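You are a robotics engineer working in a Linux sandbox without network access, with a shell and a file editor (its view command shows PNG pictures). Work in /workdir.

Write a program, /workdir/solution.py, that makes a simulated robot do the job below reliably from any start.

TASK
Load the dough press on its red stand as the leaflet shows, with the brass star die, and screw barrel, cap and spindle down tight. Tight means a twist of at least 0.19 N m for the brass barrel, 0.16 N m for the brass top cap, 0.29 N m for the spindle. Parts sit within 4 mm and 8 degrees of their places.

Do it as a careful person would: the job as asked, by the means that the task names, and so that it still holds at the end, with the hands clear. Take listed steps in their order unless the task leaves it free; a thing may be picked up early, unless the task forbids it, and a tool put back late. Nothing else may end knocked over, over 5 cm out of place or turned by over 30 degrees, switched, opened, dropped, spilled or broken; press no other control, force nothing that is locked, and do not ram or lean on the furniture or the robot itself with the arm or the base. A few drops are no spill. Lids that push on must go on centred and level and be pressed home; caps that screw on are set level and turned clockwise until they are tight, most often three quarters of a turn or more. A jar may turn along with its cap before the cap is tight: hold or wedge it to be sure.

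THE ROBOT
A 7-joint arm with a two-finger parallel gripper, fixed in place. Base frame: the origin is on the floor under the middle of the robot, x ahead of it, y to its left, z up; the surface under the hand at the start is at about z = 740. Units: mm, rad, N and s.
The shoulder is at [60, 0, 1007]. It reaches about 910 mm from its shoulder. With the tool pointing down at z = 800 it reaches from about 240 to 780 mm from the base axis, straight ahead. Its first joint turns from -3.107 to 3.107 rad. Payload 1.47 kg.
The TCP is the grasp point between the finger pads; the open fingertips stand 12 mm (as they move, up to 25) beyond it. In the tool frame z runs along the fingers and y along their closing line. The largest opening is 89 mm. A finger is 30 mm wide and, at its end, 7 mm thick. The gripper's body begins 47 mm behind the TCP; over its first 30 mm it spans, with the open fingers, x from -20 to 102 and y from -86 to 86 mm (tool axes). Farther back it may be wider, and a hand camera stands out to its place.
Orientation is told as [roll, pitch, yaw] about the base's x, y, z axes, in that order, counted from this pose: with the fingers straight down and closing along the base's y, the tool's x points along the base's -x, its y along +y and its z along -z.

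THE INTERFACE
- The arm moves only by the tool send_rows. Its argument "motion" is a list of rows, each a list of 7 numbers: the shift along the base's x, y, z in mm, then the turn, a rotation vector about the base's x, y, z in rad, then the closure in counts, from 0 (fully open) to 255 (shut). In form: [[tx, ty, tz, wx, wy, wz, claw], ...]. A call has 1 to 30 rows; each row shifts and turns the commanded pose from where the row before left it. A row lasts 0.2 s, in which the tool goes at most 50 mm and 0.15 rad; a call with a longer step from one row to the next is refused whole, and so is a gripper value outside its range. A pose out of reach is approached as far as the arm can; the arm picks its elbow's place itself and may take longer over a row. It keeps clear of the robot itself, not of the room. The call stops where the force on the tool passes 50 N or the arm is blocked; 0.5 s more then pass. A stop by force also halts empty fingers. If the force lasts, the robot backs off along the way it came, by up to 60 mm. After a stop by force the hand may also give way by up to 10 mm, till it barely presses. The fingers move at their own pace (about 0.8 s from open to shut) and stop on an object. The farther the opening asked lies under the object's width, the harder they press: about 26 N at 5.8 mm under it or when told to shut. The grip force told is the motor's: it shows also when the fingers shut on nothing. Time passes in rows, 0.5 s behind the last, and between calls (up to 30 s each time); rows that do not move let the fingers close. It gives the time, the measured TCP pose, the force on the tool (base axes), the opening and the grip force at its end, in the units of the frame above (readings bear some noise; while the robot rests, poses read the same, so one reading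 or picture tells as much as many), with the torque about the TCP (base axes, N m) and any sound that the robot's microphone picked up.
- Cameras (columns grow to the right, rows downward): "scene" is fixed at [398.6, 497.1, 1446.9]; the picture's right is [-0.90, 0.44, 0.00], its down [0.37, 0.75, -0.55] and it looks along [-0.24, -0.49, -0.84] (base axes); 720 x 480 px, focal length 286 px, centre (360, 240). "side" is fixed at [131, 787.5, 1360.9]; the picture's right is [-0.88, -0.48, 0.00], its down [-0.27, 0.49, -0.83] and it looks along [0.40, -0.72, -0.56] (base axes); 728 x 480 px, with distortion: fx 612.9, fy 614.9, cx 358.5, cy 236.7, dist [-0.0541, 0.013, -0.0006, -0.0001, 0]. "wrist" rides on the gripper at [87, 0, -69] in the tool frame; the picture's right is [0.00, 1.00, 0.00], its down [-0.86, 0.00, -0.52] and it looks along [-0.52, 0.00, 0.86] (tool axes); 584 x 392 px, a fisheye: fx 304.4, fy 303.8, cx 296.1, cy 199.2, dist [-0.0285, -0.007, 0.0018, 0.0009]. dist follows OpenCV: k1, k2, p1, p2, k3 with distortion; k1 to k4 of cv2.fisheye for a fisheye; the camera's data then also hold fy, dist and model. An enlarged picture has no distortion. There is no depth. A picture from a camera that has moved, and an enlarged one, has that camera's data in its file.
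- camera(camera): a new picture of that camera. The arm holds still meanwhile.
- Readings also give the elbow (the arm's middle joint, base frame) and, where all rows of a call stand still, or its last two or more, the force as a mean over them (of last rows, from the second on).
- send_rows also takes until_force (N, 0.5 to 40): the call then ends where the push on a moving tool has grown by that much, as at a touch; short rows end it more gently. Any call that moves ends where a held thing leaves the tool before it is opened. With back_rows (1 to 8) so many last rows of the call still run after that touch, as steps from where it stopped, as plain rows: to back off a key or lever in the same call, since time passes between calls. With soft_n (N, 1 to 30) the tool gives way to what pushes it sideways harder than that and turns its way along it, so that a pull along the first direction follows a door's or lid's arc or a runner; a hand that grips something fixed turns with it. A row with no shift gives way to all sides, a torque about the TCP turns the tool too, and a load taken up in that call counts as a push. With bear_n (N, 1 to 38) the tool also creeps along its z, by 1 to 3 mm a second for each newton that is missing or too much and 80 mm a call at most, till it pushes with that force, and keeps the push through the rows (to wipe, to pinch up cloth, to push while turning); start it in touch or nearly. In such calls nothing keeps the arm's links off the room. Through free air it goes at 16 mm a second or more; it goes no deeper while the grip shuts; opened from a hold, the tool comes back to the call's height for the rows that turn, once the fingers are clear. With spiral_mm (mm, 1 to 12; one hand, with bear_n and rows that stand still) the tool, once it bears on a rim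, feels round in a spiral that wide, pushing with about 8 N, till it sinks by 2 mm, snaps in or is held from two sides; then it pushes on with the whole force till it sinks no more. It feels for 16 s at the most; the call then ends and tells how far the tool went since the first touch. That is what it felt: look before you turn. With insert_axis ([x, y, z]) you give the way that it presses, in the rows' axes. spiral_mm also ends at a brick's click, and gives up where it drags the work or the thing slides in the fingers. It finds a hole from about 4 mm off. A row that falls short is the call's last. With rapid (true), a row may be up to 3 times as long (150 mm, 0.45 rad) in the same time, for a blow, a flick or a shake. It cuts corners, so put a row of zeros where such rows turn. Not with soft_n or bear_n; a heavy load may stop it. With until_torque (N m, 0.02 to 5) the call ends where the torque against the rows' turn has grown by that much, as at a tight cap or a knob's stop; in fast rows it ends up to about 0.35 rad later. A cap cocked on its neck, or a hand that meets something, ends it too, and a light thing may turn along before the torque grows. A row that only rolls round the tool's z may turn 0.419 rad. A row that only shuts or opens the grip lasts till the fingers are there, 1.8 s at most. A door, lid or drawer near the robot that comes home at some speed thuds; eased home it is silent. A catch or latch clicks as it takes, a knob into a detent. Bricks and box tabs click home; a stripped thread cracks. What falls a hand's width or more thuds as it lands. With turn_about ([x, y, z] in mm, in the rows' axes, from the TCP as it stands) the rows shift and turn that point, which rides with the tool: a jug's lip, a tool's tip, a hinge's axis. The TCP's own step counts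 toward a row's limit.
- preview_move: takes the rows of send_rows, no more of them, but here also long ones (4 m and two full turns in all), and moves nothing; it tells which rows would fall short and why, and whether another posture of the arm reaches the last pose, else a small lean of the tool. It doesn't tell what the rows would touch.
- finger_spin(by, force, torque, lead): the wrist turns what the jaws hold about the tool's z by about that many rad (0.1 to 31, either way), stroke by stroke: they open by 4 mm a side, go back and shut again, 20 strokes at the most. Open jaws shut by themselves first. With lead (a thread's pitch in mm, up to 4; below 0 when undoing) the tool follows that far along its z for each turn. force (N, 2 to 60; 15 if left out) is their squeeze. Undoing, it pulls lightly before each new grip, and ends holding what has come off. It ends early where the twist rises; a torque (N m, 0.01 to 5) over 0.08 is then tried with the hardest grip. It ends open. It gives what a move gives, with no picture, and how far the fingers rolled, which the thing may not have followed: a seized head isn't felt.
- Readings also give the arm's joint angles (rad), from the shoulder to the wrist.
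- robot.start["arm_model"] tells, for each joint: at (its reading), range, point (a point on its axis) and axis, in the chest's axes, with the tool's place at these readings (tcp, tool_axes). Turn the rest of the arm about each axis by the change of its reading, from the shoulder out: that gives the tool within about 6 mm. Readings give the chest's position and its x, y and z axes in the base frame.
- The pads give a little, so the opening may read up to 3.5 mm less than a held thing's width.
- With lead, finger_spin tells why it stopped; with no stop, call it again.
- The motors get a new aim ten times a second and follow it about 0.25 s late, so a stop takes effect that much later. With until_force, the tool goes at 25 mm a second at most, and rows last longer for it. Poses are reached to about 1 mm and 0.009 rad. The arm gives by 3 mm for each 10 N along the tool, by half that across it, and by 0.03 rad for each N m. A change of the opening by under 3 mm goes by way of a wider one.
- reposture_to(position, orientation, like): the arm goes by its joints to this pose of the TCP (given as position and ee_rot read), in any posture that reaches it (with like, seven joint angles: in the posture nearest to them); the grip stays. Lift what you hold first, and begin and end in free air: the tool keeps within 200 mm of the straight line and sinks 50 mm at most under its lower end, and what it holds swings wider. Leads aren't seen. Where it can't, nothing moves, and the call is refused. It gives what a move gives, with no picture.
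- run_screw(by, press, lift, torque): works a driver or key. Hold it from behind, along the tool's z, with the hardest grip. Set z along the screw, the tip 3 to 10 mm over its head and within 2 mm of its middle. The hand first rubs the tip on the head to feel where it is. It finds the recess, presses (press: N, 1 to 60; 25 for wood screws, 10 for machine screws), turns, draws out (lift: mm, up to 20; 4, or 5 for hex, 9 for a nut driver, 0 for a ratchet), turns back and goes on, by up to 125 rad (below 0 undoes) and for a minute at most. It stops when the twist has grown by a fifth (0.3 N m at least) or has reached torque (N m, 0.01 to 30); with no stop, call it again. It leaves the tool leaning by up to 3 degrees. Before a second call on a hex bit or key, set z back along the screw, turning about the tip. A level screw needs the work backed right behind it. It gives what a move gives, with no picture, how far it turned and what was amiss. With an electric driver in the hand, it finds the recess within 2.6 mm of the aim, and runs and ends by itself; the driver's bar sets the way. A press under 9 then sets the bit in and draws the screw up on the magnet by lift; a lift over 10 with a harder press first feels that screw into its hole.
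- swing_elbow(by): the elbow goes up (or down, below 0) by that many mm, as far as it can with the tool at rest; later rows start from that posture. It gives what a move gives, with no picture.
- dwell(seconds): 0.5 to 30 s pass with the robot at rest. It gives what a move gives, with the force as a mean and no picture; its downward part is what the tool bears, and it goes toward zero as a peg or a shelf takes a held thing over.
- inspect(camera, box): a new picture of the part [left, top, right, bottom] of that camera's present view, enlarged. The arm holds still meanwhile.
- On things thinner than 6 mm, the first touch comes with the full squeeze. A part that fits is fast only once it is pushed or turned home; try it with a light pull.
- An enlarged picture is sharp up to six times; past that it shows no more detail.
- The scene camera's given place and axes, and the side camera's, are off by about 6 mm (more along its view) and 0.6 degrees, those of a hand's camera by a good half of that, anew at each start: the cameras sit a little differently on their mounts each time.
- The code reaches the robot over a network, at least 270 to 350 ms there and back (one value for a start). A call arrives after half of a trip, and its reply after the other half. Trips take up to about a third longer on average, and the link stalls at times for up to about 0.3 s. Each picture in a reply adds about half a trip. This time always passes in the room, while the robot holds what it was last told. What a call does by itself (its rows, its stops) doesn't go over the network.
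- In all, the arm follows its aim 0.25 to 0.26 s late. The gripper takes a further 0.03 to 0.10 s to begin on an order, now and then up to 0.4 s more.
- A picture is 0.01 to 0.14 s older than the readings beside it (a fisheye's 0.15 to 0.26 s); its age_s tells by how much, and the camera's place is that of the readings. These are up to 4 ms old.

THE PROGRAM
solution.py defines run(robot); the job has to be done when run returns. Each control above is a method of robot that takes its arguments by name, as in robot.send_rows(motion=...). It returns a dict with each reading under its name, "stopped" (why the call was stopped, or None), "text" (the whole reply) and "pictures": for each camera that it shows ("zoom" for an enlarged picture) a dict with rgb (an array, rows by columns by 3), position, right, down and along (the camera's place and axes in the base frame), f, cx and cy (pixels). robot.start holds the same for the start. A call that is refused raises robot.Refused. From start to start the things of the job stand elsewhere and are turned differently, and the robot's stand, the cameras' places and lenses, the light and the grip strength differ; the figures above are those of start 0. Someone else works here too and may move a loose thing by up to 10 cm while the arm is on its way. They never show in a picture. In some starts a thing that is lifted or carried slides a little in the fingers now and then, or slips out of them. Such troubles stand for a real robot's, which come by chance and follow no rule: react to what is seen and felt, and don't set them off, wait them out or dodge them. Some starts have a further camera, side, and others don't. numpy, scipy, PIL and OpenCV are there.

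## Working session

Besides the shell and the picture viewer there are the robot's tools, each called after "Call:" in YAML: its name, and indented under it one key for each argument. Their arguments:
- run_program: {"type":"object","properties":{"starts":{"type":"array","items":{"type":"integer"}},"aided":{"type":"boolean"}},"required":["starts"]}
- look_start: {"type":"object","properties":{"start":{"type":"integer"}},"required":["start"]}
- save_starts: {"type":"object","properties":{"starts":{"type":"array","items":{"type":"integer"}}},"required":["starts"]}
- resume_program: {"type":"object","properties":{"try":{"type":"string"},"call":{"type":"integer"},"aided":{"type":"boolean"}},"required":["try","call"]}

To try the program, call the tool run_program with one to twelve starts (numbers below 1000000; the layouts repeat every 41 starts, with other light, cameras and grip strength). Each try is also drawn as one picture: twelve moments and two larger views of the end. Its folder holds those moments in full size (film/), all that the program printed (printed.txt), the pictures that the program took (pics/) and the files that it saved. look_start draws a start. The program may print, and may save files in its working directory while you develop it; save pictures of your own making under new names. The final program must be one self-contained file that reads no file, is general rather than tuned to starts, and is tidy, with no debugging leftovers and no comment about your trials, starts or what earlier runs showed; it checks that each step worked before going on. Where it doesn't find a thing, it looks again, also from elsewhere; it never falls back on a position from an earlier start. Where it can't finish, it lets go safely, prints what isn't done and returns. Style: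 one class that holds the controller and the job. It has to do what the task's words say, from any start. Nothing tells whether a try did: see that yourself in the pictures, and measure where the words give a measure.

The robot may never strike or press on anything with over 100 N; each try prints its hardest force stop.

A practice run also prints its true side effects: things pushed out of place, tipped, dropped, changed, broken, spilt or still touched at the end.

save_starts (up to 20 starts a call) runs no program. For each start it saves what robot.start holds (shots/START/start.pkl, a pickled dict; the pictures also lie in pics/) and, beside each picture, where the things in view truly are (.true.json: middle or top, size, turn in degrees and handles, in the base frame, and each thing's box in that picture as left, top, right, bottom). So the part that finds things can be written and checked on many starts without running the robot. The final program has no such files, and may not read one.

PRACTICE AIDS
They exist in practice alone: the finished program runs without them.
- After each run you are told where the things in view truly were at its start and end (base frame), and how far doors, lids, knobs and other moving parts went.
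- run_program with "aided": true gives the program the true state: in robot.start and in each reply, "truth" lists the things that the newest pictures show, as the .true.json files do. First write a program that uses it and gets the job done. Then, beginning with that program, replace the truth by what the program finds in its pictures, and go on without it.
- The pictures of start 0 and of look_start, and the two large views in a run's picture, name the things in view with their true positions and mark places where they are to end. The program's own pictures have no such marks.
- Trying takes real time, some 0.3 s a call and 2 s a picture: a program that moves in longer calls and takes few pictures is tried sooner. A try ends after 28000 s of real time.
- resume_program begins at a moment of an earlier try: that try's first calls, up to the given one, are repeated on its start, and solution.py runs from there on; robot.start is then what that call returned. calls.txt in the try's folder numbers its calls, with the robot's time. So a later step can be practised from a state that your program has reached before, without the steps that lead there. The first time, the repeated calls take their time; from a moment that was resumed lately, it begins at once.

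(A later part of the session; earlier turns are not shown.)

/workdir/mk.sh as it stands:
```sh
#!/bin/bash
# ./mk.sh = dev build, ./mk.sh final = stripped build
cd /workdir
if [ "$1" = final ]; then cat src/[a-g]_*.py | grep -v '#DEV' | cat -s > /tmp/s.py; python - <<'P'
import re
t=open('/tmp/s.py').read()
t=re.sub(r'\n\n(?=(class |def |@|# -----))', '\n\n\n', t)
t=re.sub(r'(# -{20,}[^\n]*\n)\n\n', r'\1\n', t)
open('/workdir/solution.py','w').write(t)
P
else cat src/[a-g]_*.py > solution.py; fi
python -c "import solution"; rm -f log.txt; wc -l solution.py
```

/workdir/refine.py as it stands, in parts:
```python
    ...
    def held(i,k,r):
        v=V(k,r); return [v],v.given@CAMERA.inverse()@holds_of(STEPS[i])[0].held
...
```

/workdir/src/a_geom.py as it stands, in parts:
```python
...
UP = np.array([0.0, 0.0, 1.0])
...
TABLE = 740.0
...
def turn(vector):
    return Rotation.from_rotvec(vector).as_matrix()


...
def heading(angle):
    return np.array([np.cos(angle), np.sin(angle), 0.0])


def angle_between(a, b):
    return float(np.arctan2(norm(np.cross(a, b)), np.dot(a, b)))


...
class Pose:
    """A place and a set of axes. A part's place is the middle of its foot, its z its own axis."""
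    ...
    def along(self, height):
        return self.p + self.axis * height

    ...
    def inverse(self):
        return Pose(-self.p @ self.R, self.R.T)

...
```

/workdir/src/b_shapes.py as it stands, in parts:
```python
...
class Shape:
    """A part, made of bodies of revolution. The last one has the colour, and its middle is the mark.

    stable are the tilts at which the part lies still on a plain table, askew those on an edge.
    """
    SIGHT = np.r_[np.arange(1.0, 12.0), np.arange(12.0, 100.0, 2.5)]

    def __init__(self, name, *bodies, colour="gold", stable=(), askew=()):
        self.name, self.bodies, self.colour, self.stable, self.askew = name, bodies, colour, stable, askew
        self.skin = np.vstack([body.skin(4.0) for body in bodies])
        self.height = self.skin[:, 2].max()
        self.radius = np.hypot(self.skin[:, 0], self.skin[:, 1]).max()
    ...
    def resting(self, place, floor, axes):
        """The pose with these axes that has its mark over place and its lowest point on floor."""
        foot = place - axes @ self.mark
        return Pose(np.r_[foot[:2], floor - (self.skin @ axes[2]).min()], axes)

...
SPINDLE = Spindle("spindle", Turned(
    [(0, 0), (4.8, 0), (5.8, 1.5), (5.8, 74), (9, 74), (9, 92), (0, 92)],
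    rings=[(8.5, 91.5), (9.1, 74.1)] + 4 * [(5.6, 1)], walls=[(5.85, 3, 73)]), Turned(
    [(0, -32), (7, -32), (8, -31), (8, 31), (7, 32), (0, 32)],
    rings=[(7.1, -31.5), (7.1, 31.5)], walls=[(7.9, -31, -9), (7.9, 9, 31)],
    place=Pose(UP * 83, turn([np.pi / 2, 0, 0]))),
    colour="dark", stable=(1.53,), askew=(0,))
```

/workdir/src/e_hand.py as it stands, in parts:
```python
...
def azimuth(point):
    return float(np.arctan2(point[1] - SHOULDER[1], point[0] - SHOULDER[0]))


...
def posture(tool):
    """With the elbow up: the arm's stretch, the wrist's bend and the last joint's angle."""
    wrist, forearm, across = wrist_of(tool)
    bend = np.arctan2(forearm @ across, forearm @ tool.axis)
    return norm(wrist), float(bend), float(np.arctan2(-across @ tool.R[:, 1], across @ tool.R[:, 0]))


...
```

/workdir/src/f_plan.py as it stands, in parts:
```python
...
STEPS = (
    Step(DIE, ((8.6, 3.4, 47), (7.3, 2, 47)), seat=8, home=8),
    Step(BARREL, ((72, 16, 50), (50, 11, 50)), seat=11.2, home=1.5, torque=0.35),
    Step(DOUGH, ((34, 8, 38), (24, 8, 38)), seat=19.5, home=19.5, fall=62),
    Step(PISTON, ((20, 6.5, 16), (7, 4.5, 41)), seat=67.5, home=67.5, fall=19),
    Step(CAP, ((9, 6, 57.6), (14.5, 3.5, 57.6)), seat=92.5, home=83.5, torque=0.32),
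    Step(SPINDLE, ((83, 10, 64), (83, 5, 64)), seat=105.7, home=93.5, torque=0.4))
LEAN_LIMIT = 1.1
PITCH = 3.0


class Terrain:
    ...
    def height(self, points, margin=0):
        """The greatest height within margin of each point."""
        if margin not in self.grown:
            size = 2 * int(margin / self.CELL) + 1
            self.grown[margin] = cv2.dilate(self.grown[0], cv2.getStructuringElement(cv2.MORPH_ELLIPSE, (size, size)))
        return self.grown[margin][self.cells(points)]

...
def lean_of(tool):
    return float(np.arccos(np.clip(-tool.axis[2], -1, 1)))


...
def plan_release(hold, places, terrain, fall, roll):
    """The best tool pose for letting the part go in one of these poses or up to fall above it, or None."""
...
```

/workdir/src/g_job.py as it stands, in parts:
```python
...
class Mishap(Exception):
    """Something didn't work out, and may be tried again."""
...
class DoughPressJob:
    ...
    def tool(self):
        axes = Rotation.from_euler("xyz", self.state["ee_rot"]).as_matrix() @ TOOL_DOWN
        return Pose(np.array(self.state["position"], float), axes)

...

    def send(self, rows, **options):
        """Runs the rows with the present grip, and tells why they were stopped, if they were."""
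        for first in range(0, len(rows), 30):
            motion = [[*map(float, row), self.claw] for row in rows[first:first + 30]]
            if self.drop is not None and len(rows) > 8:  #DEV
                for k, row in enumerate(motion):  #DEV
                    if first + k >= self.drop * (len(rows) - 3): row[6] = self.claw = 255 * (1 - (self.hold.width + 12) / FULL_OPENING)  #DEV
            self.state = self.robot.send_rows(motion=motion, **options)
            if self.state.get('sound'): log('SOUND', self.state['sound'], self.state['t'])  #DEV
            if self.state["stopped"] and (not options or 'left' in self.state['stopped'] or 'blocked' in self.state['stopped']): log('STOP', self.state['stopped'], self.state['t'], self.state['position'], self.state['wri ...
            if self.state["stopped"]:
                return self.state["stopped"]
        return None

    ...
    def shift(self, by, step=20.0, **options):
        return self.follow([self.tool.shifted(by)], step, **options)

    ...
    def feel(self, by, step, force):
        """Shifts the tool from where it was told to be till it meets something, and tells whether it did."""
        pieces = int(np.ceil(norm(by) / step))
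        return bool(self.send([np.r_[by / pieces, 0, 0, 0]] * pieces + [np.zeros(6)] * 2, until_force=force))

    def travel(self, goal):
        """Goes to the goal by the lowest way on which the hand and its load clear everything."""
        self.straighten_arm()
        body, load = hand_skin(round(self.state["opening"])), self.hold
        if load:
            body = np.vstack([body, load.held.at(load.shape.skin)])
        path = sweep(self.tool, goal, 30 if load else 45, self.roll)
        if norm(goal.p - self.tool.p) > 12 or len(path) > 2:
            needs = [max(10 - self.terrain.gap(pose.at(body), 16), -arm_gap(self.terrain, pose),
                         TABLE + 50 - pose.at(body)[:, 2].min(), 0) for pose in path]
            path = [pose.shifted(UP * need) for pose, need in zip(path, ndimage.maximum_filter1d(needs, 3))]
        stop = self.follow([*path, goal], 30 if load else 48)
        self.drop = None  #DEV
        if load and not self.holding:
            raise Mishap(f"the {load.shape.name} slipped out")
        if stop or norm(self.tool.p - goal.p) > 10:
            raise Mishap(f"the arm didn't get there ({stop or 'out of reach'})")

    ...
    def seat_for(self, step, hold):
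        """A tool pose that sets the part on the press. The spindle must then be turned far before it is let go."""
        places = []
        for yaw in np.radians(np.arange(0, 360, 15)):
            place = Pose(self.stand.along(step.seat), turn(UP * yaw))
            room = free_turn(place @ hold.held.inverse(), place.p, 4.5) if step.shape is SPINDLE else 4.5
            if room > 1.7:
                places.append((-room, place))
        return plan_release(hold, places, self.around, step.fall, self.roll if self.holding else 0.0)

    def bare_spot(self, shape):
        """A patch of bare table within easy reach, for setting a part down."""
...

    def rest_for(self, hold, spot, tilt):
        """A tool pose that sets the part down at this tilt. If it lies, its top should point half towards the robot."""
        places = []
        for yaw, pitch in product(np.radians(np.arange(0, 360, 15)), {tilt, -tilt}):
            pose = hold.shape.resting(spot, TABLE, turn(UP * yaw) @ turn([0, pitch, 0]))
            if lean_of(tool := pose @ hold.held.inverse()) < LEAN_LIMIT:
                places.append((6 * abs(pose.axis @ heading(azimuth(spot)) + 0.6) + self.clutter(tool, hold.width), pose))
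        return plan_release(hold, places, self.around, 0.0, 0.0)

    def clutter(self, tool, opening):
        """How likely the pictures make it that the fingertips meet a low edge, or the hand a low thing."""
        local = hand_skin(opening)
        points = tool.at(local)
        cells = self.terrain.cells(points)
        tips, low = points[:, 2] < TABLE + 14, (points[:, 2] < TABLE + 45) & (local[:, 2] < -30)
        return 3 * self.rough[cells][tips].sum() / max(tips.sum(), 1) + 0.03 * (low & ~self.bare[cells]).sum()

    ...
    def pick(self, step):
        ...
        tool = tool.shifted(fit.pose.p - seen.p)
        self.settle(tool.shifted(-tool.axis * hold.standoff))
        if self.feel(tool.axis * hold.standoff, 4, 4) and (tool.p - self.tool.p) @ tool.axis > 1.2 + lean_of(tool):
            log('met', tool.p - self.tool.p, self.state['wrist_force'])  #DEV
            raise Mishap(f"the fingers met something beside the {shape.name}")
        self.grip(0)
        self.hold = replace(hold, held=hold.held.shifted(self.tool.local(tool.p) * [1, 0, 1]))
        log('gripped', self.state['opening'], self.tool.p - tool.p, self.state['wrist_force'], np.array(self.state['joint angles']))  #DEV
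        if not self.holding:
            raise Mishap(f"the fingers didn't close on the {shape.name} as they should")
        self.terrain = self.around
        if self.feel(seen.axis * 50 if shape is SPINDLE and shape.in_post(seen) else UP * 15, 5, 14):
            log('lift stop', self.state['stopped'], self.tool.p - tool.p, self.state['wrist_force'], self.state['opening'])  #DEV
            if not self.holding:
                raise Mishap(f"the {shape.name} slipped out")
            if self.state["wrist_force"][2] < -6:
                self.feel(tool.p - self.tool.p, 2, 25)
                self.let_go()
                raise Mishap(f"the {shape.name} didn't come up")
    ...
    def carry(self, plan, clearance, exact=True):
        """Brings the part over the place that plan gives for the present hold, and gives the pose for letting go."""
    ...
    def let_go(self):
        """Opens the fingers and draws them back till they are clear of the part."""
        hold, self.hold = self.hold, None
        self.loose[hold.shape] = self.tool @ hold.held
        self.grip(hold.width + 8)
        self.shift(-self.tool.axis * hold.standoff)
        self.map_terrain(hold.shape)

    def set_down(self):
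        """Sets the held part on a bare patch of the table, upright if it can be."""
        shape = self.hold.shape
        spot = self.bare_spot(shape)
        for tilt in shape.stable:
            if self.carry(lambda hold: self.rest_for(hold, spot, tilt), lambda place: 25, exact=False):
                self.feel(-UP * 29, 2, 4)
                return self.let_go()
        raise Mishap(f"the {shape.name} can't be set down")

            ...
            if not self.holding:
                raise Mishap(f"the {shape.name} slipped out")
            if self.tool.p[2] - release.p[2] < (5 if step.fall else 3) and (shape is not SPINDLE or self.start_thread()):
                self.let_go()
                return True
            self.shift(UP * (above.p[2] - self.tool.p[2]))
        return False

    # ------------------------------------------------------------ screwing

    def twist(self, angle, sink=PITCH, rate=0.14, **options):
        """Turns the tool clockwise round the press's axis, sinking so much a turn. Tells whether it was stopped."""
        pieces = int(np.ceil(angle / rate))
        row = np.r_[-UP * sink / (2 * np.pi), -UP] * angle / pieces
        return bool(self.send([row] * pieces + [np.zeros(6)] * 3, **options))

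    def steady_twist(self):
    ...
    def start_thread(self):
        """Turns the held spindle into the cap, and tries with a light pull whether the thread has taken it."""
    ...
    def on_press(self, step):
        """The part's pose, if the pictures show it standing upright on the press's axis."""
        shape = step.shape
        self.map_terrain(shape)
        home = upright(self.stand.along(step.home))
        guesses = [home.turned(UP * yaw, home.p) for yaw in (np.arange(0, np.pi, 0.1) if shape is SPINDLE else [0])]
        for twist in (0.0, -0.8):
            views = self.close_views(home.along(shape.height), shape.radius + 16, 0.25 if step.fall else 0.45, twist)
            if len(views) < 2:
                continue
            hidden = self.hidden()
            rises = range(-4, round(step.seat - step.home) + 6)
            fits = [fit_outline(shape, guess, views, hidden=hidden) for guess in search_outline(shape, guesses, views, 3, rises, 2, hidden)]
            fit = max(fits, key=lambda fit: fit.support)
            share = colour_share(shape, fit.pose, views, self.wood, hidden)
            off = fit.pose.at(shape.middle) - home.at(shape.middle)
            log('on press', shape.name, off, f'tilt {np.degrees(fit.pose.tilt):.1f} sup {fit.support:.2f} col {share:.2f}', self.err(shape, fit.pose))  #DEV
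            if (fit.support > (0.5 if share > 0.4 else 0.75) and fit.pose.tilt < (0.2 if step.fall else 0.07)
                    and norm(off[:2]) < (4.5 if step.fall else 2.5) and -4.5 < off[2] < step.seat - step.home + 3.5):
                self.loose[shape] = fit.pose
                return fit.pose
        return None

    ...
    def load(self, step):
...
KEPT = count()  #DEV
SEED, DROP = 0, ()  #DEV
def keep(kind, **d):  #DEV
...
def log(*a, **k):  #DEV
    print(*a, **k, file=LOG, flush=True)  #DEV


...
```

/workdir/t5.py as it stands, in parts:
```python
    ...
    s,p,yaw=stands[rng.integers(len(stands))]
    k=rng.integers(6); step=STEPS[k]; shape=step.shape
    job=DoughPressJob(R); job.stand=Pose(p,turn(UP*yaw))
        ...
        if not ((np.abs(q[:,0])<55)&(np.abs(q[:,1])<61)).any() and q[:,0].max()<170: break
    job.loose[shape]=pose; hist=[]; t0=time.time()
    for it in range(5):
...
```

```bash
cd /workdir && python - <<'P'
def sub(f,a,b):
    t=open(f).read(); assert t.count(a)==1,(f,a,t.count(a)); open(f,'w').write(t.replace(a,b))
sub('src/b_shapes.py','colour="dark", stable=(1.53,), askew=(0,))','colour="dark", stable=(0, 1.53))')
sub('src/b_shapes.py','stable are the tilts at which the part lies still on a plain table, askew those on an edge.','stable are the tilts at which the part stays when it is set down, askew those on an edge.')
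G='src/g_job.py'
sub(G,'''        places = []
        for yaw in np.radians(np.arange(0, 360, 15)):
            place = Pose(self.stand.along(step.seat), turn(UP * yaw))
''','''        places = []
        if step.shape is SPINDLE and self.post and angle_between(hold.held.axis, -UP) > 0.45:
            return None
        for yaw in YAWS:
            place = Pose(self.stand.along(step.seat), turn(UP * yaw))
''')
t=open(G).read()
i,j=t.index('    def rest_for'),t.index('    def clutter')
t=t[:i]+'''    def rest_for(self, hold, spot, tilt):
        """A tool pose that sets the part down at this tilt. If it lies, its top should point half towards the robot."""
        if hold.shape is SPINDLE and not tilt:
            poses = [Pose(self.post.p, turn(UP * yaw)) for yaw in YAWS if self.post]
        else:
            poses = [hold.shape.resting(spot, TABLE, turn(UP * yaw) @ turn([0, pitch, 0]))
                     for yaw, pitch in product(YAWS, {tilt, -tilt})]
        places = []
        for pose in poses:
            if lean_of(tool := pose @ hold.held.inverse()) < LEAN_LIMIT:
                places.append((6 * abs(pose.axis @ heading(azimuth(spot)) + 0.6) + self.clutter(tool, hold.width), pose))
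        return plan_release(hold, places, self.around, 0.0, 0.0)

'''+t[j:]
i,j=t.index('    def set_down'),t.index('    # ------------------------------------------------------------ screwing')
t=t[:i]+'''    def lower(self, release, beyond, short):
        """Lowers the held part till it rests, feeling round if it stops short. Gives how high it stays."""
        self.feel(-UP * (self.tool.p[2] - release.p[2] + beyond), 2, 5)
        log('set on', f'short {self.tool.p[2] - release.p[2]:.1f}', (self.tool @ self.hold.held).p - self.stand.p, bool(self.state['stopped']), self.state['wrist_force'], self.state['opening'])  #DEV
        if self.holding and self.tool.p[2] - release.p[2] > short:
            self.send([np.zeros(6)] * 2, bear_n=5, spiral_mm=3, insert_axis=[0, 0, -1])
            log('spiral', f'short {self.tool.p[2] - release.p[2]:.1f}', (self.tool @ self.hold.held).p - self.stand.p, self.state['stopped'])  #DEV
        self.check_hold()
        return self.tool.p[2] - release.p[2]

    def set_down(self):
        """Sets the held part on a bare patch of the table, or the spindle into its post, upright if it can be."""
        shape = self.hold.shape
        spot = self.bare_spot(shape)
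        for tilt in shape.stable:
            in_post = shape is SPINDLE and not tilt
            release = self.carry(lambda hold: self.rest_for(hold, spot, tilt), lambda place: 65 if in_post else 25, False)
            if release:
                log('set down', shape.name, tilt, f'lean {lean_of(release):.2f}', np.array(posture(release)), spot)  #DEV
                if self.lower(release, 4, 15 if in_post else np.inf) > 15 and in_post:
                    raise Mishap("the spindle doesn't go into its post")
                return self.let_go()
        raise Mishap(f"the {shape.name} can't be set down")

    def set_on(self, step):
        """Lowers the held part onto or into the press and lets it go, if that works with this hold."""
        hover = self.around.height(self.stand.p, 26) + 14 + 0.2 * step.shape.height
        shape = step.shape  #DEV
        if self.drops and self.seat_for(step, self.hold): self.drops -= 1; self.drop = self.rng.uniform(0.5, 1.0); log('INJECT', shape.name, f'{self.drop:.2f}', self.state['t'])  #DEV
        for _ in range(3):
            release = self.carry(lambda hold: self.seat_for(step, hold), lambda place: hover - place.p[2])
            if release is None:
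                return
            above = self.tool
            down = self.lower(release, 0, 5) < 5 if step.fall else self.lower(release, 4, 1.8) < 3
            if down and (step.shape is not SPINDLE or self.start_thread()):
                return self.let_go()
            self.shift(UP * (above.p[2] - self.tool.p[2]))

'''+t[j:]
open(G,'w').write(t)
sub(G,'''        if load and not self.holding:
            raise Mishap(f"the {load.shape.name} slipped out")
''','''        self.check_hold()
''')
sub(G,'''            if not self.holding:
                raise Mishap(f"the {shape.name} slipped out")
            if self.state["wrist_force"]''','''            self.check_hold()
            if self.state["wrist_force"]''')
sub(G,'''    def send(self, rows''','''    def check_hold(self):
        if self.hold and not self.holding:
            raise Mishap(f"the {self.hold.shape.name} slipped out")

    def send(self, rows''')
sub('src/f_plan.py',"LEAN_LIMIT = 1.1\n","LEAN_LIMIT = 1.1\nYAWS = np.radians(np.arange(0, 360, 15))\n")
P
sed -i 's/    job.loose\[shape\]=pose; hist/    job.post=upright(job.stand.at([rng.uniform(-150,120),rng.choice([-1,1])*rng.uniform(120,250),-52])) if shape is SPINDLE else None\n    job.loose[shape]=pose; hist/' t5.py
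python t5.py 1 45 > v/o0.txt 2>&1 & python t5.py 2 45 > v/o1.txt 2>&1; wait; cat v/o0.txt v/o1.txt | sort | awk '/NOGRASP|LOOP|Error/ {print; next} {n++} END {print n, "ok"}'; grep pindle v/o0.txt v/o1.txt | cut -c1-200
```

```text
pindle t1.5 s1 [-109.  125.] ax-0.9 NOGRASP 21s
pindle t1.5 s11 [-23.  94.] ax1.0 NOGRASP 20s
pindle t1.5 s2 [-33. 112.] ax0.6 NOGRASP 18s
pindle t1.5 s23 [-4. 94.] ax0.9 NOGRASP 17s
pindle t1.5 s27 [  20. -134.] ax-1.0 NOGRASP 20s
85 ok
v/o0.txt:pindle t1.5 s29 [-148.   95.] ax-0.9 g0.5(b0.2,r1.3) r1.0->0.0 g0.0(b0.7,r0.0) SEAT0.0 10s
v/o0.txt:pindle t1.5 s10 [-31. 162.] ax-0.8 g1.0(b0.8,r2.5) r0.5->0.0 g0.0(b0.9,r-1.4) SEAT0.0 5s
v/o0.txt:pindle t1.5 s23 [ -9. 143.] ax-0.3 g0.2(b0.9,r-1.6) r0.2->1.5 g0.7(b0.7,r2.3) r0.8->0.0 g0.0(b1.3,r0.3) SEAT0.0 20s
v/o0.txt:pindle t1.5 s6 [  88. -167.] ax0.6 g0.5(b1.3,r-2.6) r1.0->0.0 g0.0(b0.8,r1.2) SEAT0.0 10s
v/o0.txt:pindle t1.5 s11 [  55. -138.] ax-0.5 g0.2(b0.7,r1.6) r0.2->1.5 g0.7(b0.7,r2.3) r0.8->0.0 g0.0(b1.1,r0.4) SEAT0.0 19s
v/o0.txt:pindle t1.5 s23 [-4. 94.] ax0.9 NOGRASP 17s
v/o0.txt:pindle t1.5 s2 [-47. 163.] ax0.0 g0.5(b1.2,r1.1) r1.0->0.0 g0.0(b1.1,r1.5) SEAT0.0 6s
v/o0.txt:pindle t1.5 s2 [-33. 112.] ax0.6 NOGRASP 18s
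v/o0.txt:pindle t1.5 s22 [-139. -139.] ax-0.8 g0.2(b0.2,r-1.2) r0.2->1.5 g0.7(b0.7,r2.3) r0.8->0.0 g0.0(b0.8,r0.1) SEAT0.0 20s
v/o0.txt:pindle t1.5 s28 [88. 91.] ax0.7 g0.0(b1.0,r-0.8) r0.0->1.5 g0.7(b0.7,r2.3) r0.8->0.0 g0.0(b1.2,r-1.5) SEAT0.0 27s
v/o0.txt:pindle t1.5 s27 [  20. -134.] ax-1.0 NOGRASP 20s
v/o0.txt:pindle t1.5 s11 [-23.  94.] ax1.0 NOGRASP 20s
v/o0.txt:pindle t1.5 s0 [-61.  97.] ax-0.0 g0.0(b0.7,r-1.6) r0.0->1.5 g1.0(b1.0,r-2.6) r0.5->0.0 g0.0(b0.8,r0.3) SEAT0.0 18s
v/o0.txt:pindle t1.5 s27 [105.  68.] ax-0.9 g0.2(b0.6,r-0.8) r0.2->1.5 g1.0(b1.0,r-2.6) r0.5->0.0 g0.0(b0.8,r-0.0) SEAT0.0 21s
v/o0.txt:pindle t1.5 s0 [ -90. -165.] ax-0.7 g0.7(b0.7,r-2.4) r0.8->0.0 g0.0(b0.9,r-0.5) SEAT0.0 7s
v/o1.txt:pindle t1.5 s28 [-121.   98.] ax0.9 g0.5(b1.4,r-0.2) r1.0->0.0 g0.0(b1.2,r1.5) SEAT0.0 9s
v/o1.txt:pindle t1.5 s15 [123.  98.] ax1.0 g0.0(b0.9,r-0.1) r0.0->1.5 g0.7(b0.7,r2.3) r0.8->0.0 g0.0(b1.0,r-1.4) SEAT0.0 26s
v/o1.txt:pindle t1.5 s9 [-140.   92.] ax0.9 g0.5(b1.4,r-0.2) r1.0->0.0 g0.0(b0.7,r-1.0) SEAT0.0 10s
v/o1.txt:pindle t1.5 s28 [125.  75.] ax0.4 g0.0(b1.1,r-1.0) r0.0->1.5 g0.7(b0.7,r2.3) r0.8->0.0 g0.0(b0.8,r-0.2) SEAT0.0 23s
v/o1.txt:pindle t1.5 s4 [-100. -102.] ax-0.6 g0.7(b0.8,r-2.5) r0.8->0.0 g0.0(b1.0,r-1.4) SEAT0.0 7s
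v/o1.txt:pindle t1.5 s7 [135. -34.] ax-0.7 g0.7(b0.6,r-1.9) r0.8->0.0 g0.0(b0.8,r-0.6) SEAT0.0 8s
v/o1.txt:pindle t1.5 s5 [-129. -113.] ax-0.1 g0.5(b0.7,r-0.7) r1.0->0.0 g0.0(b0.9,r-1.3) SEAT0.0 8s
v/o1.txt:pindle t1.5 s10 [ 93. 170.] ax0.9 g0.0(b0.9,r-0.4) r0.0->1.5 g1.0(b0.9,r-2.6) r0.5->0.0 g0.0(b1.0,r1.0) SEAT0.0 21s
v/o1.txt:pindle t1.5 s25 [-132.   56.] ax0.8 g0.5(b1.3,r-0.4) r1.0->0.0 g0.0(b0.7,r-1.1) SEAT0.0 9s
v/o1.txt:pindle t1.5 s6 [-169.   47.] ax0.4 g0.5(b1.0,r-0.5) r1.0->0.0 g0.0(b0.7,r-1.2) SEAT0.0 9s
v/o1.txt:pindle t1.5 s1 [-109.  125.] ax-0.9 NOGRASP 21s
```

```bash
cd /workdir && sed -i 's/((83, 10, 64), (83, 5, 64))/((83, 10, 64), (83, 5, 64), (50, 4, 11.6))/' src/f_plan.py && sed -i 's/k=rng.integers(6);/k=rng.integers(6); k=int(os.environ.get("K",k));/' t5.py && (K=5 python t5.py 3 20 > v/o0.txt 2>&1 & K=5 python t5.py 4 20 > v/o1.txt 2>&1; wait; cat v/o0.txt v/o1.txt | sort | awk '/NOGRASP|LOOP|Error/ {print; next} {n++} END {print n, "ok"}')
sed -i 's/^SEED, DROP = 0, ()  #DEV/SEED, DROP = 0, ("brass star die", "brass barrel", "dough roll", "white piston", "brass top cap", "spindle")  #DEV/' src/g_job.py
python - <<'P'
def sub(f,a,b):
    t=open(f).read(); assert t.count(a)==1,(f,a,t.count(a)); open(f,'w').write(t.replace(a,b))
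G='src/g_job.py'
sub(G,'''            log('on press', shape.name, off,''','''            if shape is SPINDLE: log('TRUTH', {k: (v['centre'], v.get('turn'), v.get('yaw')) for k, v in self.truth.items() if k in [s.shape.name for s in STEPS]})  #DEV
            log('on press', shape.name, off,''')
P
python -c "
import json;d=json.load(open('/workdir/shots/7/pics/000_scene.true.json'));print(str(d)[:900])"; ./mk.sh
```

```text
pindle t1.5 s11 [-73. -82.] ax-0.4 NOGRASP 28s
pindle t1.5 s25 [ 99. -92.] ax1.0 NOGRASP 27s
pindle t1.5 s9 [  27. -126.] ax-1.0 NOGRASP 26s
37 ok
{'time_s': 0.0, 'things': [{'name': 'brass star die', 'centre': [588.0, 280.0, 752.0], 'size': [47.0, 47.0, 12.0], 'yaw': -92.0, 'tilt': 24, 'foot_top_z': [737.0, 767.0], 'box': [245, 283, 263, 303]}, {'name': 'dough roll', 'centre': [650.0, -12.0, 764.0], 'size': [38.0, 38.0, 48.0], 'yaw': -40.0, 'tilt': 0, 'foot_top_z': [740.0, 788.0], 'box': [236, 200, 253, 219]}, {'name': 'white piston', 'centre': [381.0, 151.0, 753.0], 'size': [41.0, 41.0, 26.0], 'yaw': -134.0, 'tilt': 0, 'foot_top_z': [740.0, 766.0], 'box': [333, 238, 348, 252]}, {'name': 'brass barrel', 'centre': [653.0, 469.0, 793.0], 'size': [59.0, 59.0, 94.0], 'yaw': 83.0, 'tilt': 14, 'foot_top_z': [739.0, 846.0], 'box': [159, 357, 228, 407]}, {'name': 'brass top cap', 'centre': [397.0, -20.0, 752.0], 'size': [58.0, 58.0, 25.0], 'yaw': 63.0, 'tilt': 0, 'foot_top_z': [740.0, 765.0], 'box': [320, 198, 339, 213]}, {'name': 'spindl
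1622 solution.py
```

Call:
run_program:
  starts: [5,6,8,11,12,14,15,16]
  aided: true

```text
start 5: the program ran to its end; ended at 1831 s after 375 calls; force stops 0; side effects: none; picture: runs/029_start5/film.png
truly, at the start (base frame, mm): brass star die middle [410.0, 157.0, 746.0], turned -172.0 degrees; dough roll middle [676.0, 63.0, 764.0], turned 58.0 degrees; white piston middle [336.0, 100.0, 753.0], turned -164.0 degrees; brass barrel middle [367.0, 305.0, 787.0], turned 67.0 degrees; brass top cap middle [568.0, -106.0, 759.0], turned -13.0 degrees; spindle middle [592.0, 50.0, 796.0], turned -92.0 degrees; spindle board middle [547.0, 51.0, 765.0], turned -92.0 degrees; steel saucer middle [619.0, -158.0, 746.0], turned 58.0 degrees; press leaflet middle [847.0, 128.0, 873.0], turned -84.0 degrees
truly, at the end (base frame, mm): brass star die middle [521.0, 220.0, 816.0], turned 86.0 degrees; dough roll middle [520.0, 221.0, 846.0], turned 76.0 degrees; white piston middle [518.0, 216.0, 893.0], turned -177.0 degrees; brass barrel middle [520.0, 220.0, 851.0], turned 9.0 degrees; brass top cap middle [568.0, -106.0, 759.0], turned -13.0 degrees; spindle middle [592.0, 50.0, 796.0], turned -92.0 degrees; die board middle [545.0, 385.0, 745.0], turned -90.0 degrees; spindle board middle [547.0, 51.0, 765.0], turned -92.0 degrees; steel ribbon die middle [495.0, 427.0, 755.0], turned -90.0 degrees; press leaflet middle [847.0, 128.0, 873.0], turned -84.0 degrees; orange laddu middle [490.0, 540.0, 763.0], turned -176.0 degrees; cup of fried rings middle [563.0, 540.0, 760.0], turned -35.0 degrees; cup of fried coils middle [636.0, 540.0, 760.0], turned 106.0 degrees
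Trying again: the brass star die slipped out.
Trying again: the brass barrel slipped out.
Trying again: the dough roll slipped out.
Trying again: the white piston slipped out.
Trying again: the fingers can't get at the white piston.
Trying again: the fingers can't get at the white piston.
Trying again: the fingers can't get at the white piston.
Trying again: the fingers can't get at the white piston.
Trying again: the fingers can't get at the white piston.
Trying again: the fingers can't get at the white piston.
Trying again: the fingers can't get at the white piston.
Trying again: the fingers can't get at the white piston.
Trying again: the fingers can't get at the white piston.
Trying again: the fingers can't get at the white piston.
Trying again: the fingers can't get at the white piston.
Stopped, as the white piston couldn't be loaded. Not done: white piston, brass top cap, spindle.

start 6: the program ran to its end; ended at 2863 s after 630 calls; force stops 0; side effects: none; picture: runs/029_start6/film.png
truly, at the start (base frame, mm): brass star die middle [476.0, 423.0, 756.0], turned 83.0 degrees; dough roll middle [397.0, -68.0, 764.0], turned 15.0 degrees; white piston middle [682.0, 48.0, 753.0], turned 101.0 degrees; brass barrel middle [437.0, 236.0, 787.0], turned 131.0 degrees; brass top cap middle [492.0, -52.0, 763.0], turned 70.0 degrees; spindle middle [590.0, 45.0, 796.0], turned -90.0 degrees; die board middle [459.0, 393.0, 745.0], turned -101.0 degrees; steel ribbon die middle [418.0, 444.0, 755.0], turned -101.0 degrees; orange laddu middle [490.0, 540.0, 763.0], turned -176.0 degrees; cup of fried rings middle [563.0, 540.0, 760.0], turned -35.0 degrees; orange laddu middle [490.0, 613.0, 763.0], turned 137.0 degrees; cup of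 fried coils middle [636.0, 540.0, 760.0], turned 106.0 degrees; spindle board middle [545.0, 45.0, 765.0], turned -90.0 degrees; cup of fried rings middle [563.0, 613.0, 760.0], turned -82.0 degrees; square steel tray middle [563.0, 613.0, 746.0], turned -90.0 degrees; cup of fried rings middle [636.0, 613.0, 760.0], turned 59.0 degrees
truly, at the end (base frame, mm): brass star die middle [521.0, 220.0, 816.0], turned 46.0 degrees; dough roll middle [520.0, 219.0, 846.0], turned -5.0 degrees; white piston middle [519.0, 220.0, 883.0], turned 109.0 degrees; brass barrel middle [520.0, 220.0, 851.0], turned -75.0 degrees; brass top cap middle [520.0, 220.0, 899.0], turned 89.0 degrees; spindle middle [520.0, 220.0, 942.0], turned -158.0 degrees; spindle board middle [545.0, 45.0, 765.0], turned -90.0 degrees; die board middle [459.0, 393.0, 745.0], turned -101.0 degrees; steel ribbon die middle [418.0, 444.0, 755.0], turned -101.0 degrees; press leaflet middle [861.0, 183.0, 873.0], turned -89.0 degrees
Trying again: the brass star die slipped out.
Trying again: the brass barrel slipped out.
Trying again: the dough roll isn't where it was.
Trying again: the dough roll slipped out.
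Trying again: the fingers met something beside the dough roll.
Trying again: the white piston slipped out.
Trying again: the brass top cap slipped out.
Trying again: the spindle slipped out.
Trying again: the fingers met something beside the spindle.
Trying again: the arm didn't get there (out of reach).
The press is loaded and screwed tight.

start 8: the program ran to its end; ended at 2367 s after 482 calls; force stops 0; side effects: none; picture: runs/029_start8/film.png
truly, at the start (base frame, mm): brass star die middle [416.0, 322.0, 746.0], turned 160.0 degrees; dough roll middle [320.0, 244.0, 764.0], turned -109.0 degrees; white piston middle [666.0, 63.0, 760.0], turned 49.0 degrees; brass barrel middle [589.0, 522.0, 797.0], turned 111.0 degrees; brass top cap middle [487.0, -40.0, 760.0], turned 144.0 degrees; spindle middle [619.0, 141.0, 796.0], turned -92.0 degrees; steel ribbon die middle [473.0, 540.0, 755.0], turned -101.0 degrees; die board middle [514.0, 489.0, 745.0], turned -101.0 degrees; orange laddu middle [490.0, 640.0, 763.0], turned -176.0 degrees; cup of fried rings middle [563.0, 640.0, 760.0], turned -35.0 degrees; orange laddu middle [490.0, 713.0, 763.0], turned 137.0 degrees
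truly, at the end (base frame, mm): brass star die middle [520.0, 319.0, 816.0], turned 156.0 degrees; dough roll middle [518.0, 320.0, 846.0], turned 18.0 degrees; white piston middle [520.0, 321.0, 883.0], turned 91.0 degrees; brass barrel middle [520.0, 320.0, 851.0], turned 75.0 degrees; brass top cap middle [520.0, 320.0, 898.0], turned -168.0 degrees; spindle middle [533.0, 301.0, 949.0], turned 41.0 degrees; steel ribbon die middle [473.0, 540.0, 755.0], turned -101.0 degrees; orange laddu middle [490.0, 640.0, 763.0], turned -176.0 degrees; orange laddu middle [490.0, 713.0, 763.0], turned 137.0 degrees; die board middle [514.0, 489.0, 745.0], turned -101.0 degrees; cup of fried rings middle [563.0, 640.0, 760.0], turned -35.0 degrees; orange laddu middle [490.0, 786.0, 763.0], turned 90.0 degrees; cup of fried rings middle [563.0, 713.0, 760.0], turned -82.0 degrees; square steel tray middle [563.0, 713.0, 746.0], turned -90.0 degrees; orange laddu middle [563.0, 786.0, 763.0], turned -129.0 degrees; cup of fried coils middle [636.0, 640.0, 760.0], turned 106.0 degrees
Trying again: the brass star die slipped out.
Trying again: the brass barrel slipped out.
Trying again: the brass barrel slipped out.
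Trying again: the brass barrel slipped out.
Trying again: the dough roll slipped out.
Trying again: the white piston slipped out.
Trying again: the brass top cap slipped out.
Trying again: the spindle slipped out.
Stopped, as the spindle wasn't found. Not done: spindle.

start 11: the program ran to its end; ended at 1006 s after 203 calls; force stops 0; side effects: none; picture: runs/029_start11/film.png
truly, at the start (base frame, mm): brass star die middle [424.0, 318.0, 746.0], turned -171.0 degrees; dough roll middle [468.0, -57.0, 764.0], turned -46.0 degrees; white piston middle [652.0, 268.0, 753.0], turned 15.0 degrees; brass barrel middle [552.0, 506.0, 797.0], turned -176.0 degrees; brass top cap middle [717.0, 191.0, 752.0], turned -94.0 degrees; spindle middle [599.0, 102.0, 796.0], turned -96.0 degrees; steel ribbon die middle [484.0, 492.0, 755.0], turned -86.0 degrees
truly, at the end (base frame, mm): brass star die middle [556.0, 272.0, 820.0], turned -176.0 degrees; dough roll middle [468.0, -57.0, 764.0], turned -46.0 degrees; white piston middle [652.0, 268.0, 753.0], turned 15.0 degrees; brass barrel middle [552.0, 506.0, 797.0], turned -176.0 degrees; brass top cap middle [717.0, 191.0, 752.0], turned -94.0 degrees; spindle middle [599.0, 102.0, 796.0], turned -96.0 degrees; spindle board middle [554.0, 107.0, 765.0], turned -96.0 degrees; die board middle [537.0, 454.0, 745.0], turned -86.0 degrees; steel ribbon die middle [484.0, 492.0, 755.0], turned -86.0 degrees; orange laddu middle [540.0, 590.0, 763.0], turned -176.0 degrees; cup of fried rings middle [613.0, 590.0, 760.0], turned -35.0 degrees; press leaflet middle [891.0, 86.0, 873.0], turned -96.0 degrees; cup of fried coils middle [686.0, 590.0, 760.0], turned 106.0 degrees; steel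 saucer middle [565.0, -75.0, 746.0], turned 90.0 degrees
Trying again: the brass star die slipped out.
Trying again: the fingers can't get at the brass star die.
Trying again: the fingers can't get at the brass star die.
Trying again: the fingers can't get at the brass star die.
Trying again: the fingers can't get at the brass star die.
Trying again: the fingers can't get at the brass star die.
Trying again: the fingers can't get at the brass star die.
Trying again: the fingers can't get at the brass star die.
Trying again: the fingers can't get at the brass star die.
Trying again: the fingers can't get at the brass star die.
Trying again: the fingers can't get at the brass star die.
Trying again: the fingers can't get at the brass star die.
Stopped, as the brass star die couldn't be loaded. Not done: brass star die, brass barrel, dough roll, white piston, brass top cap, spindle.

start 12: the program did not end by itself; ended at 86 s after 40 calls; force stops 0; side effects: none; picture: runs/029_start12/film.png
truly, at the start (base frame, mm): brass star die middle [471.0, 419.0, 751.0], turned -46.0 degrees; dough roll middle [400.0, -108.0, 764.0], turned -60.0 degrees; white piston middle [417.0, 1.0, 753.0], turned 85.0 degrees; brass barrel middle [723.0, 348.0, 787.0], turned -110.0 degrees; brass top cap middle [657.0, 220.0, 757.0], turned 53.0 degrees; spindle middle [640.0, 95.0, 796.0], turned -90.0 degrees; spindle board middle [595.0, 95.0, 765.0], turned -90.0 degrees; steel saucer middle [565.0, -75.0, 746.0], turned 90.0 degrees; press leaflet middle [838.0, 74.0, 873.0], turned -97.0 degrees
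truly, at the end (base frame, mm): brass star die middle [471.0, 419.0, 751.0], turned -46.0 degrees; dough roll middle [400.0, -108.0, 764.0], turned -60.0 degrees; white piston middle [417.0, 1.0, 753.0], turned 85.0 degrees; brass barrel middle [723.0, 348.0, 787.0], turned -110.0 degrees; brass top cap middle [657.0, 220.0, 757.0], turned 53.0 degrees; spindle middle [640.0, 95.0, 796.0], turned -90.0 degrees; steel ribbon die middle [534.0, 481.0, 755.0], turned -100.0 degrees; die board middle [576.0, 431.0, 745.0], turned -100.0 degrees; orange laddu middle [540.0, 590.0, 763.0], turned -176.0 degrees; cup of fried rings middle [613.0, 590.0, 760.0], turned -35.0 degrees; orange laddu middle [540.0, 663.0, 763.0], turned 137.0 degrees; cup of fried coils middle [686.0, 590.0, 760.0], turned 106.0 degrees; cup of fried rings middle [613.0, 663.0, 760.0], turned -82.0 degrees; square steel tray middle [613.0, 663.0, 746.0], turned -90.0 degrees

start 14: the program ran to its end; ended at 2728 s after 605 calls; force stops 1, the hardest at 50 N; side effects: none; picture: runs/029_start14/film.png
truly, at the start (base frame, mm): brass star die middle [608.0, 371.0, 753.0], turned -150.0 degrees; dough roll middle [479.0, -142.0, 764.0], turned 169.0 degrees; white piston middle [475.0, 198.0, 753.0], turned 79.0 degrees; brass barrel middle [401.0, 366.0, 787.0], turned 162.0 degrees; brass top cap middle [347.0, 221.0, 752.0], turned 143.0 degrees; spindle middle [652.0, 101.0, 796.0], turned -91.0 degrees
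truly, at the end (base frame, mm): brass star die middle [570.0, 270.0, 816.0], turned 67.0 degrees; dough roll middle [572.0, 269.0, 846.0], turned -123.0 degrees; white piston middle [570.0, 270.0, 883.0], turned -152.0 degrees; brass barrel middle [570.0, 270.0, 851.0], turned 120.0 degrees; brass top cap middle [570.0, 270.0, 899.0], turned 128.0 degrees; spindle middle [570.0, 270.0, 942.0], turned -8.0 degrees; spindle board middle [607.0, 102.0, 765.0], turned -91.0 degrees; die board middle [657.0, 442.0, 745.0], turned -106.0 degrees; steel ribbon die middle [620.0, 496.0, 755.0], turned -106.0 degrees
Trying again: the brass star die slipped out.
Trying again: the brass barrel slipped out.
Trying again: the dough roll slipped out.
Trying again: the dough roll slipped out.
Trying again: the dough roll slipped out.
Trying again: the white piston slipped out.
Trying again: the brass top cap slipped out.
Trying again: the spindle slipped out.
Trying again: the spindle slipped out.
The press is loaded and screwed tight.

start 15: the program ran to its end; ended at 1750 s after 348 calls; force stops 0; side effects: none; picture: runs/029_start15/film.png
truly, at the start (base frame, mm): brass star die middle [414.0, 162.0, 746.0], turned 26.0 degrees; dough roll middle [610.0, -140.0, 764.0], turned -140.0 degrees; white piston middle [697.0, 266.0, 753.0], turned 118.0 degrees; brass barrel middle [558.0, 492.0, 797.0], turned 66.0 degrees; brass top cap middle [435.0, 40.0, 752.0], turned -42.0 degrees; spindle middle [627.0, 89.0, 796.0], turned -89.0 degrees; steel saucer middle [515.0, -75.0, 746.0], turned 90.0 degrees; spindle board middle [582.0, 88.0, 765.0], turned -89.0 degrees; rice flour tin lid middle [300.0, -490.0, 1064.0], turned 90.0 degrees
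truly, at the end (base frame, mm): brass star die middle [520.0, 271.0, 816.0], turned 50.0 degrees; dough roll middle [522.0, 270.0, 846.0], turned -79.0 degrees; white piston middle [514.0, 269.0, 889.0], turned 120.0 degrees; brass barrel middle [520.0, 270.0, 851.0], turned 23.0 degrees; brass top cap middle [435.0, 40.0, 752.0], turned -42.0 degrees; spindle middle [627.0, 89.0, 796.0], turned -89.0 degrees; die board middle [514.0, 469.0, 745.0], turned -89.0 degrees; spindle board middle [582.0, 88.0, 765.0], turned -89.0 degrees; steel ribbon die middle [464.0, 508.0, 755.0], turned -89.0 degrees; press leaflet middle [851.0, 249.0, 873.0], turned -93.0 degrees; orange laddu middle [490.0, 590.0, 763.0], turned -176.0 degrees; cup of fried rings middle [563.0, 590.0, 760.0], turned -35.0 degrees; cup of fried coils middle [636.0, 590.0, 760.0], turned 106.0 degrees
Trying again: the brass star die slipped out.
Trying again: the brass barrel slipped out.
Trying again: the dough roll slipped out.
Trying again: the white piston slipped out.
Trying again: the fingers can't get at the white piston.
Trying again: the fingers can't get at the white piston.
Trying again: the fingers can't get at the white piston.
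Trying again: the fingers can't get at the white piston.
Trying again: the fingers can't get at the white piston.
Trying again: the fingers can't get at the white piston.
Trying again: the fingers can't get at the white piston.
Trying again: the fingers can't get at the white piston.
Trying again: the fingers can't get at the white piston.
Trying again: the fingers can't get at the white piston.
Trying again: the fingers can't get at the white piston.
Stopped, as the white piston couldn't be loaded. Not done: white piston, brass top cap, spindle.

start 16: the program ran to its end; ended at 996 s after 201 calls; force stops 0; side effects: none; picture: runs/029_start16/film.png
truly, at the start (base frame, mm): brass star die middle [428.0, 309.0, 746.0], turned -101.0 degrees; dough roll middle [460.0, -113.0, 764.0], turned 18.0 degrees; white piston middle [568.0, 62.0, 763.0], turned 159.0 degrees; brass barrel middle [433.0, 458.0, 787.0], turned -114.0 degrees; brass top cap middle [449.0, 84.0, 752.0], turned 162.0 degrees; spindle middle [640.0, 145.0, 796.0], turned -90.0 degrees
truly, at the end (base frame, mm): brass star die middle [558.0, 327.0, 820.0], turned -99.0 degrees; dough roll middle [460.0, -113.0, 764.0], turned 18.0 degrees; white piston middle [568.0, 62.0, 763.0], turned 159.0 degrees; brass barrel middle [433.0, 458.0, 787.0], turned -114.0 degrees; brass top cap middle [449.0, 84.0, 752.0], turned 162.0 degrees; spindle middle [640.0, 145.0, 796.0], turned -90.0 degrees; die board middle [595.0, 485.0, 745.0], turned -90.0 degrees; spindle board middle [595.0, 145.0, 765.0], turned -90.0 degrees; steel ribbon die middle [545.0, 527.0, 755.0], turned -90.0 degrees; press leaflet middle [925.0, 247.0, 873.0], turned -93.0 degrees;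 orange laddu middle [540.0, 640.0, 763.0], turned -176.0 degrees; cup of fried rings middle [613.0, 640.0, 760.0], turned -35.0 degrees; cup of fried coils middle [686.0, 640.0, 760.0], turned 106.0 degrees; steel saucer middle [565.0, -25.0, 746.0], turned 90.0 degrees
Trying again: the brass star die slipped out.
Trying again: the fingers can't get at the brass star die.
Trying again: the fingers can't get at the brass star die.
Trying again: the fingers can't get at the brass star die.
Trying again: the fingers can't get at the brass star die.
Trying again: the fingers can't get at the brass star die.
Trying again: the fingers can't get at the brass star die.
Trying again: the fingers can't get at the brass star die.
Trying again: the fingers can't get at the brass star die.
Trying again: the fingers can't get at the brass star die.
Trying again: the fingers can't get at the brass star die.
Trying again: the fingers can't get at the brass star die.
Stopped, as the brass star die couldn't be loaded. Not done: brass star die, brass barrel, dough roll, white piston, brass top cap, spindle.
```

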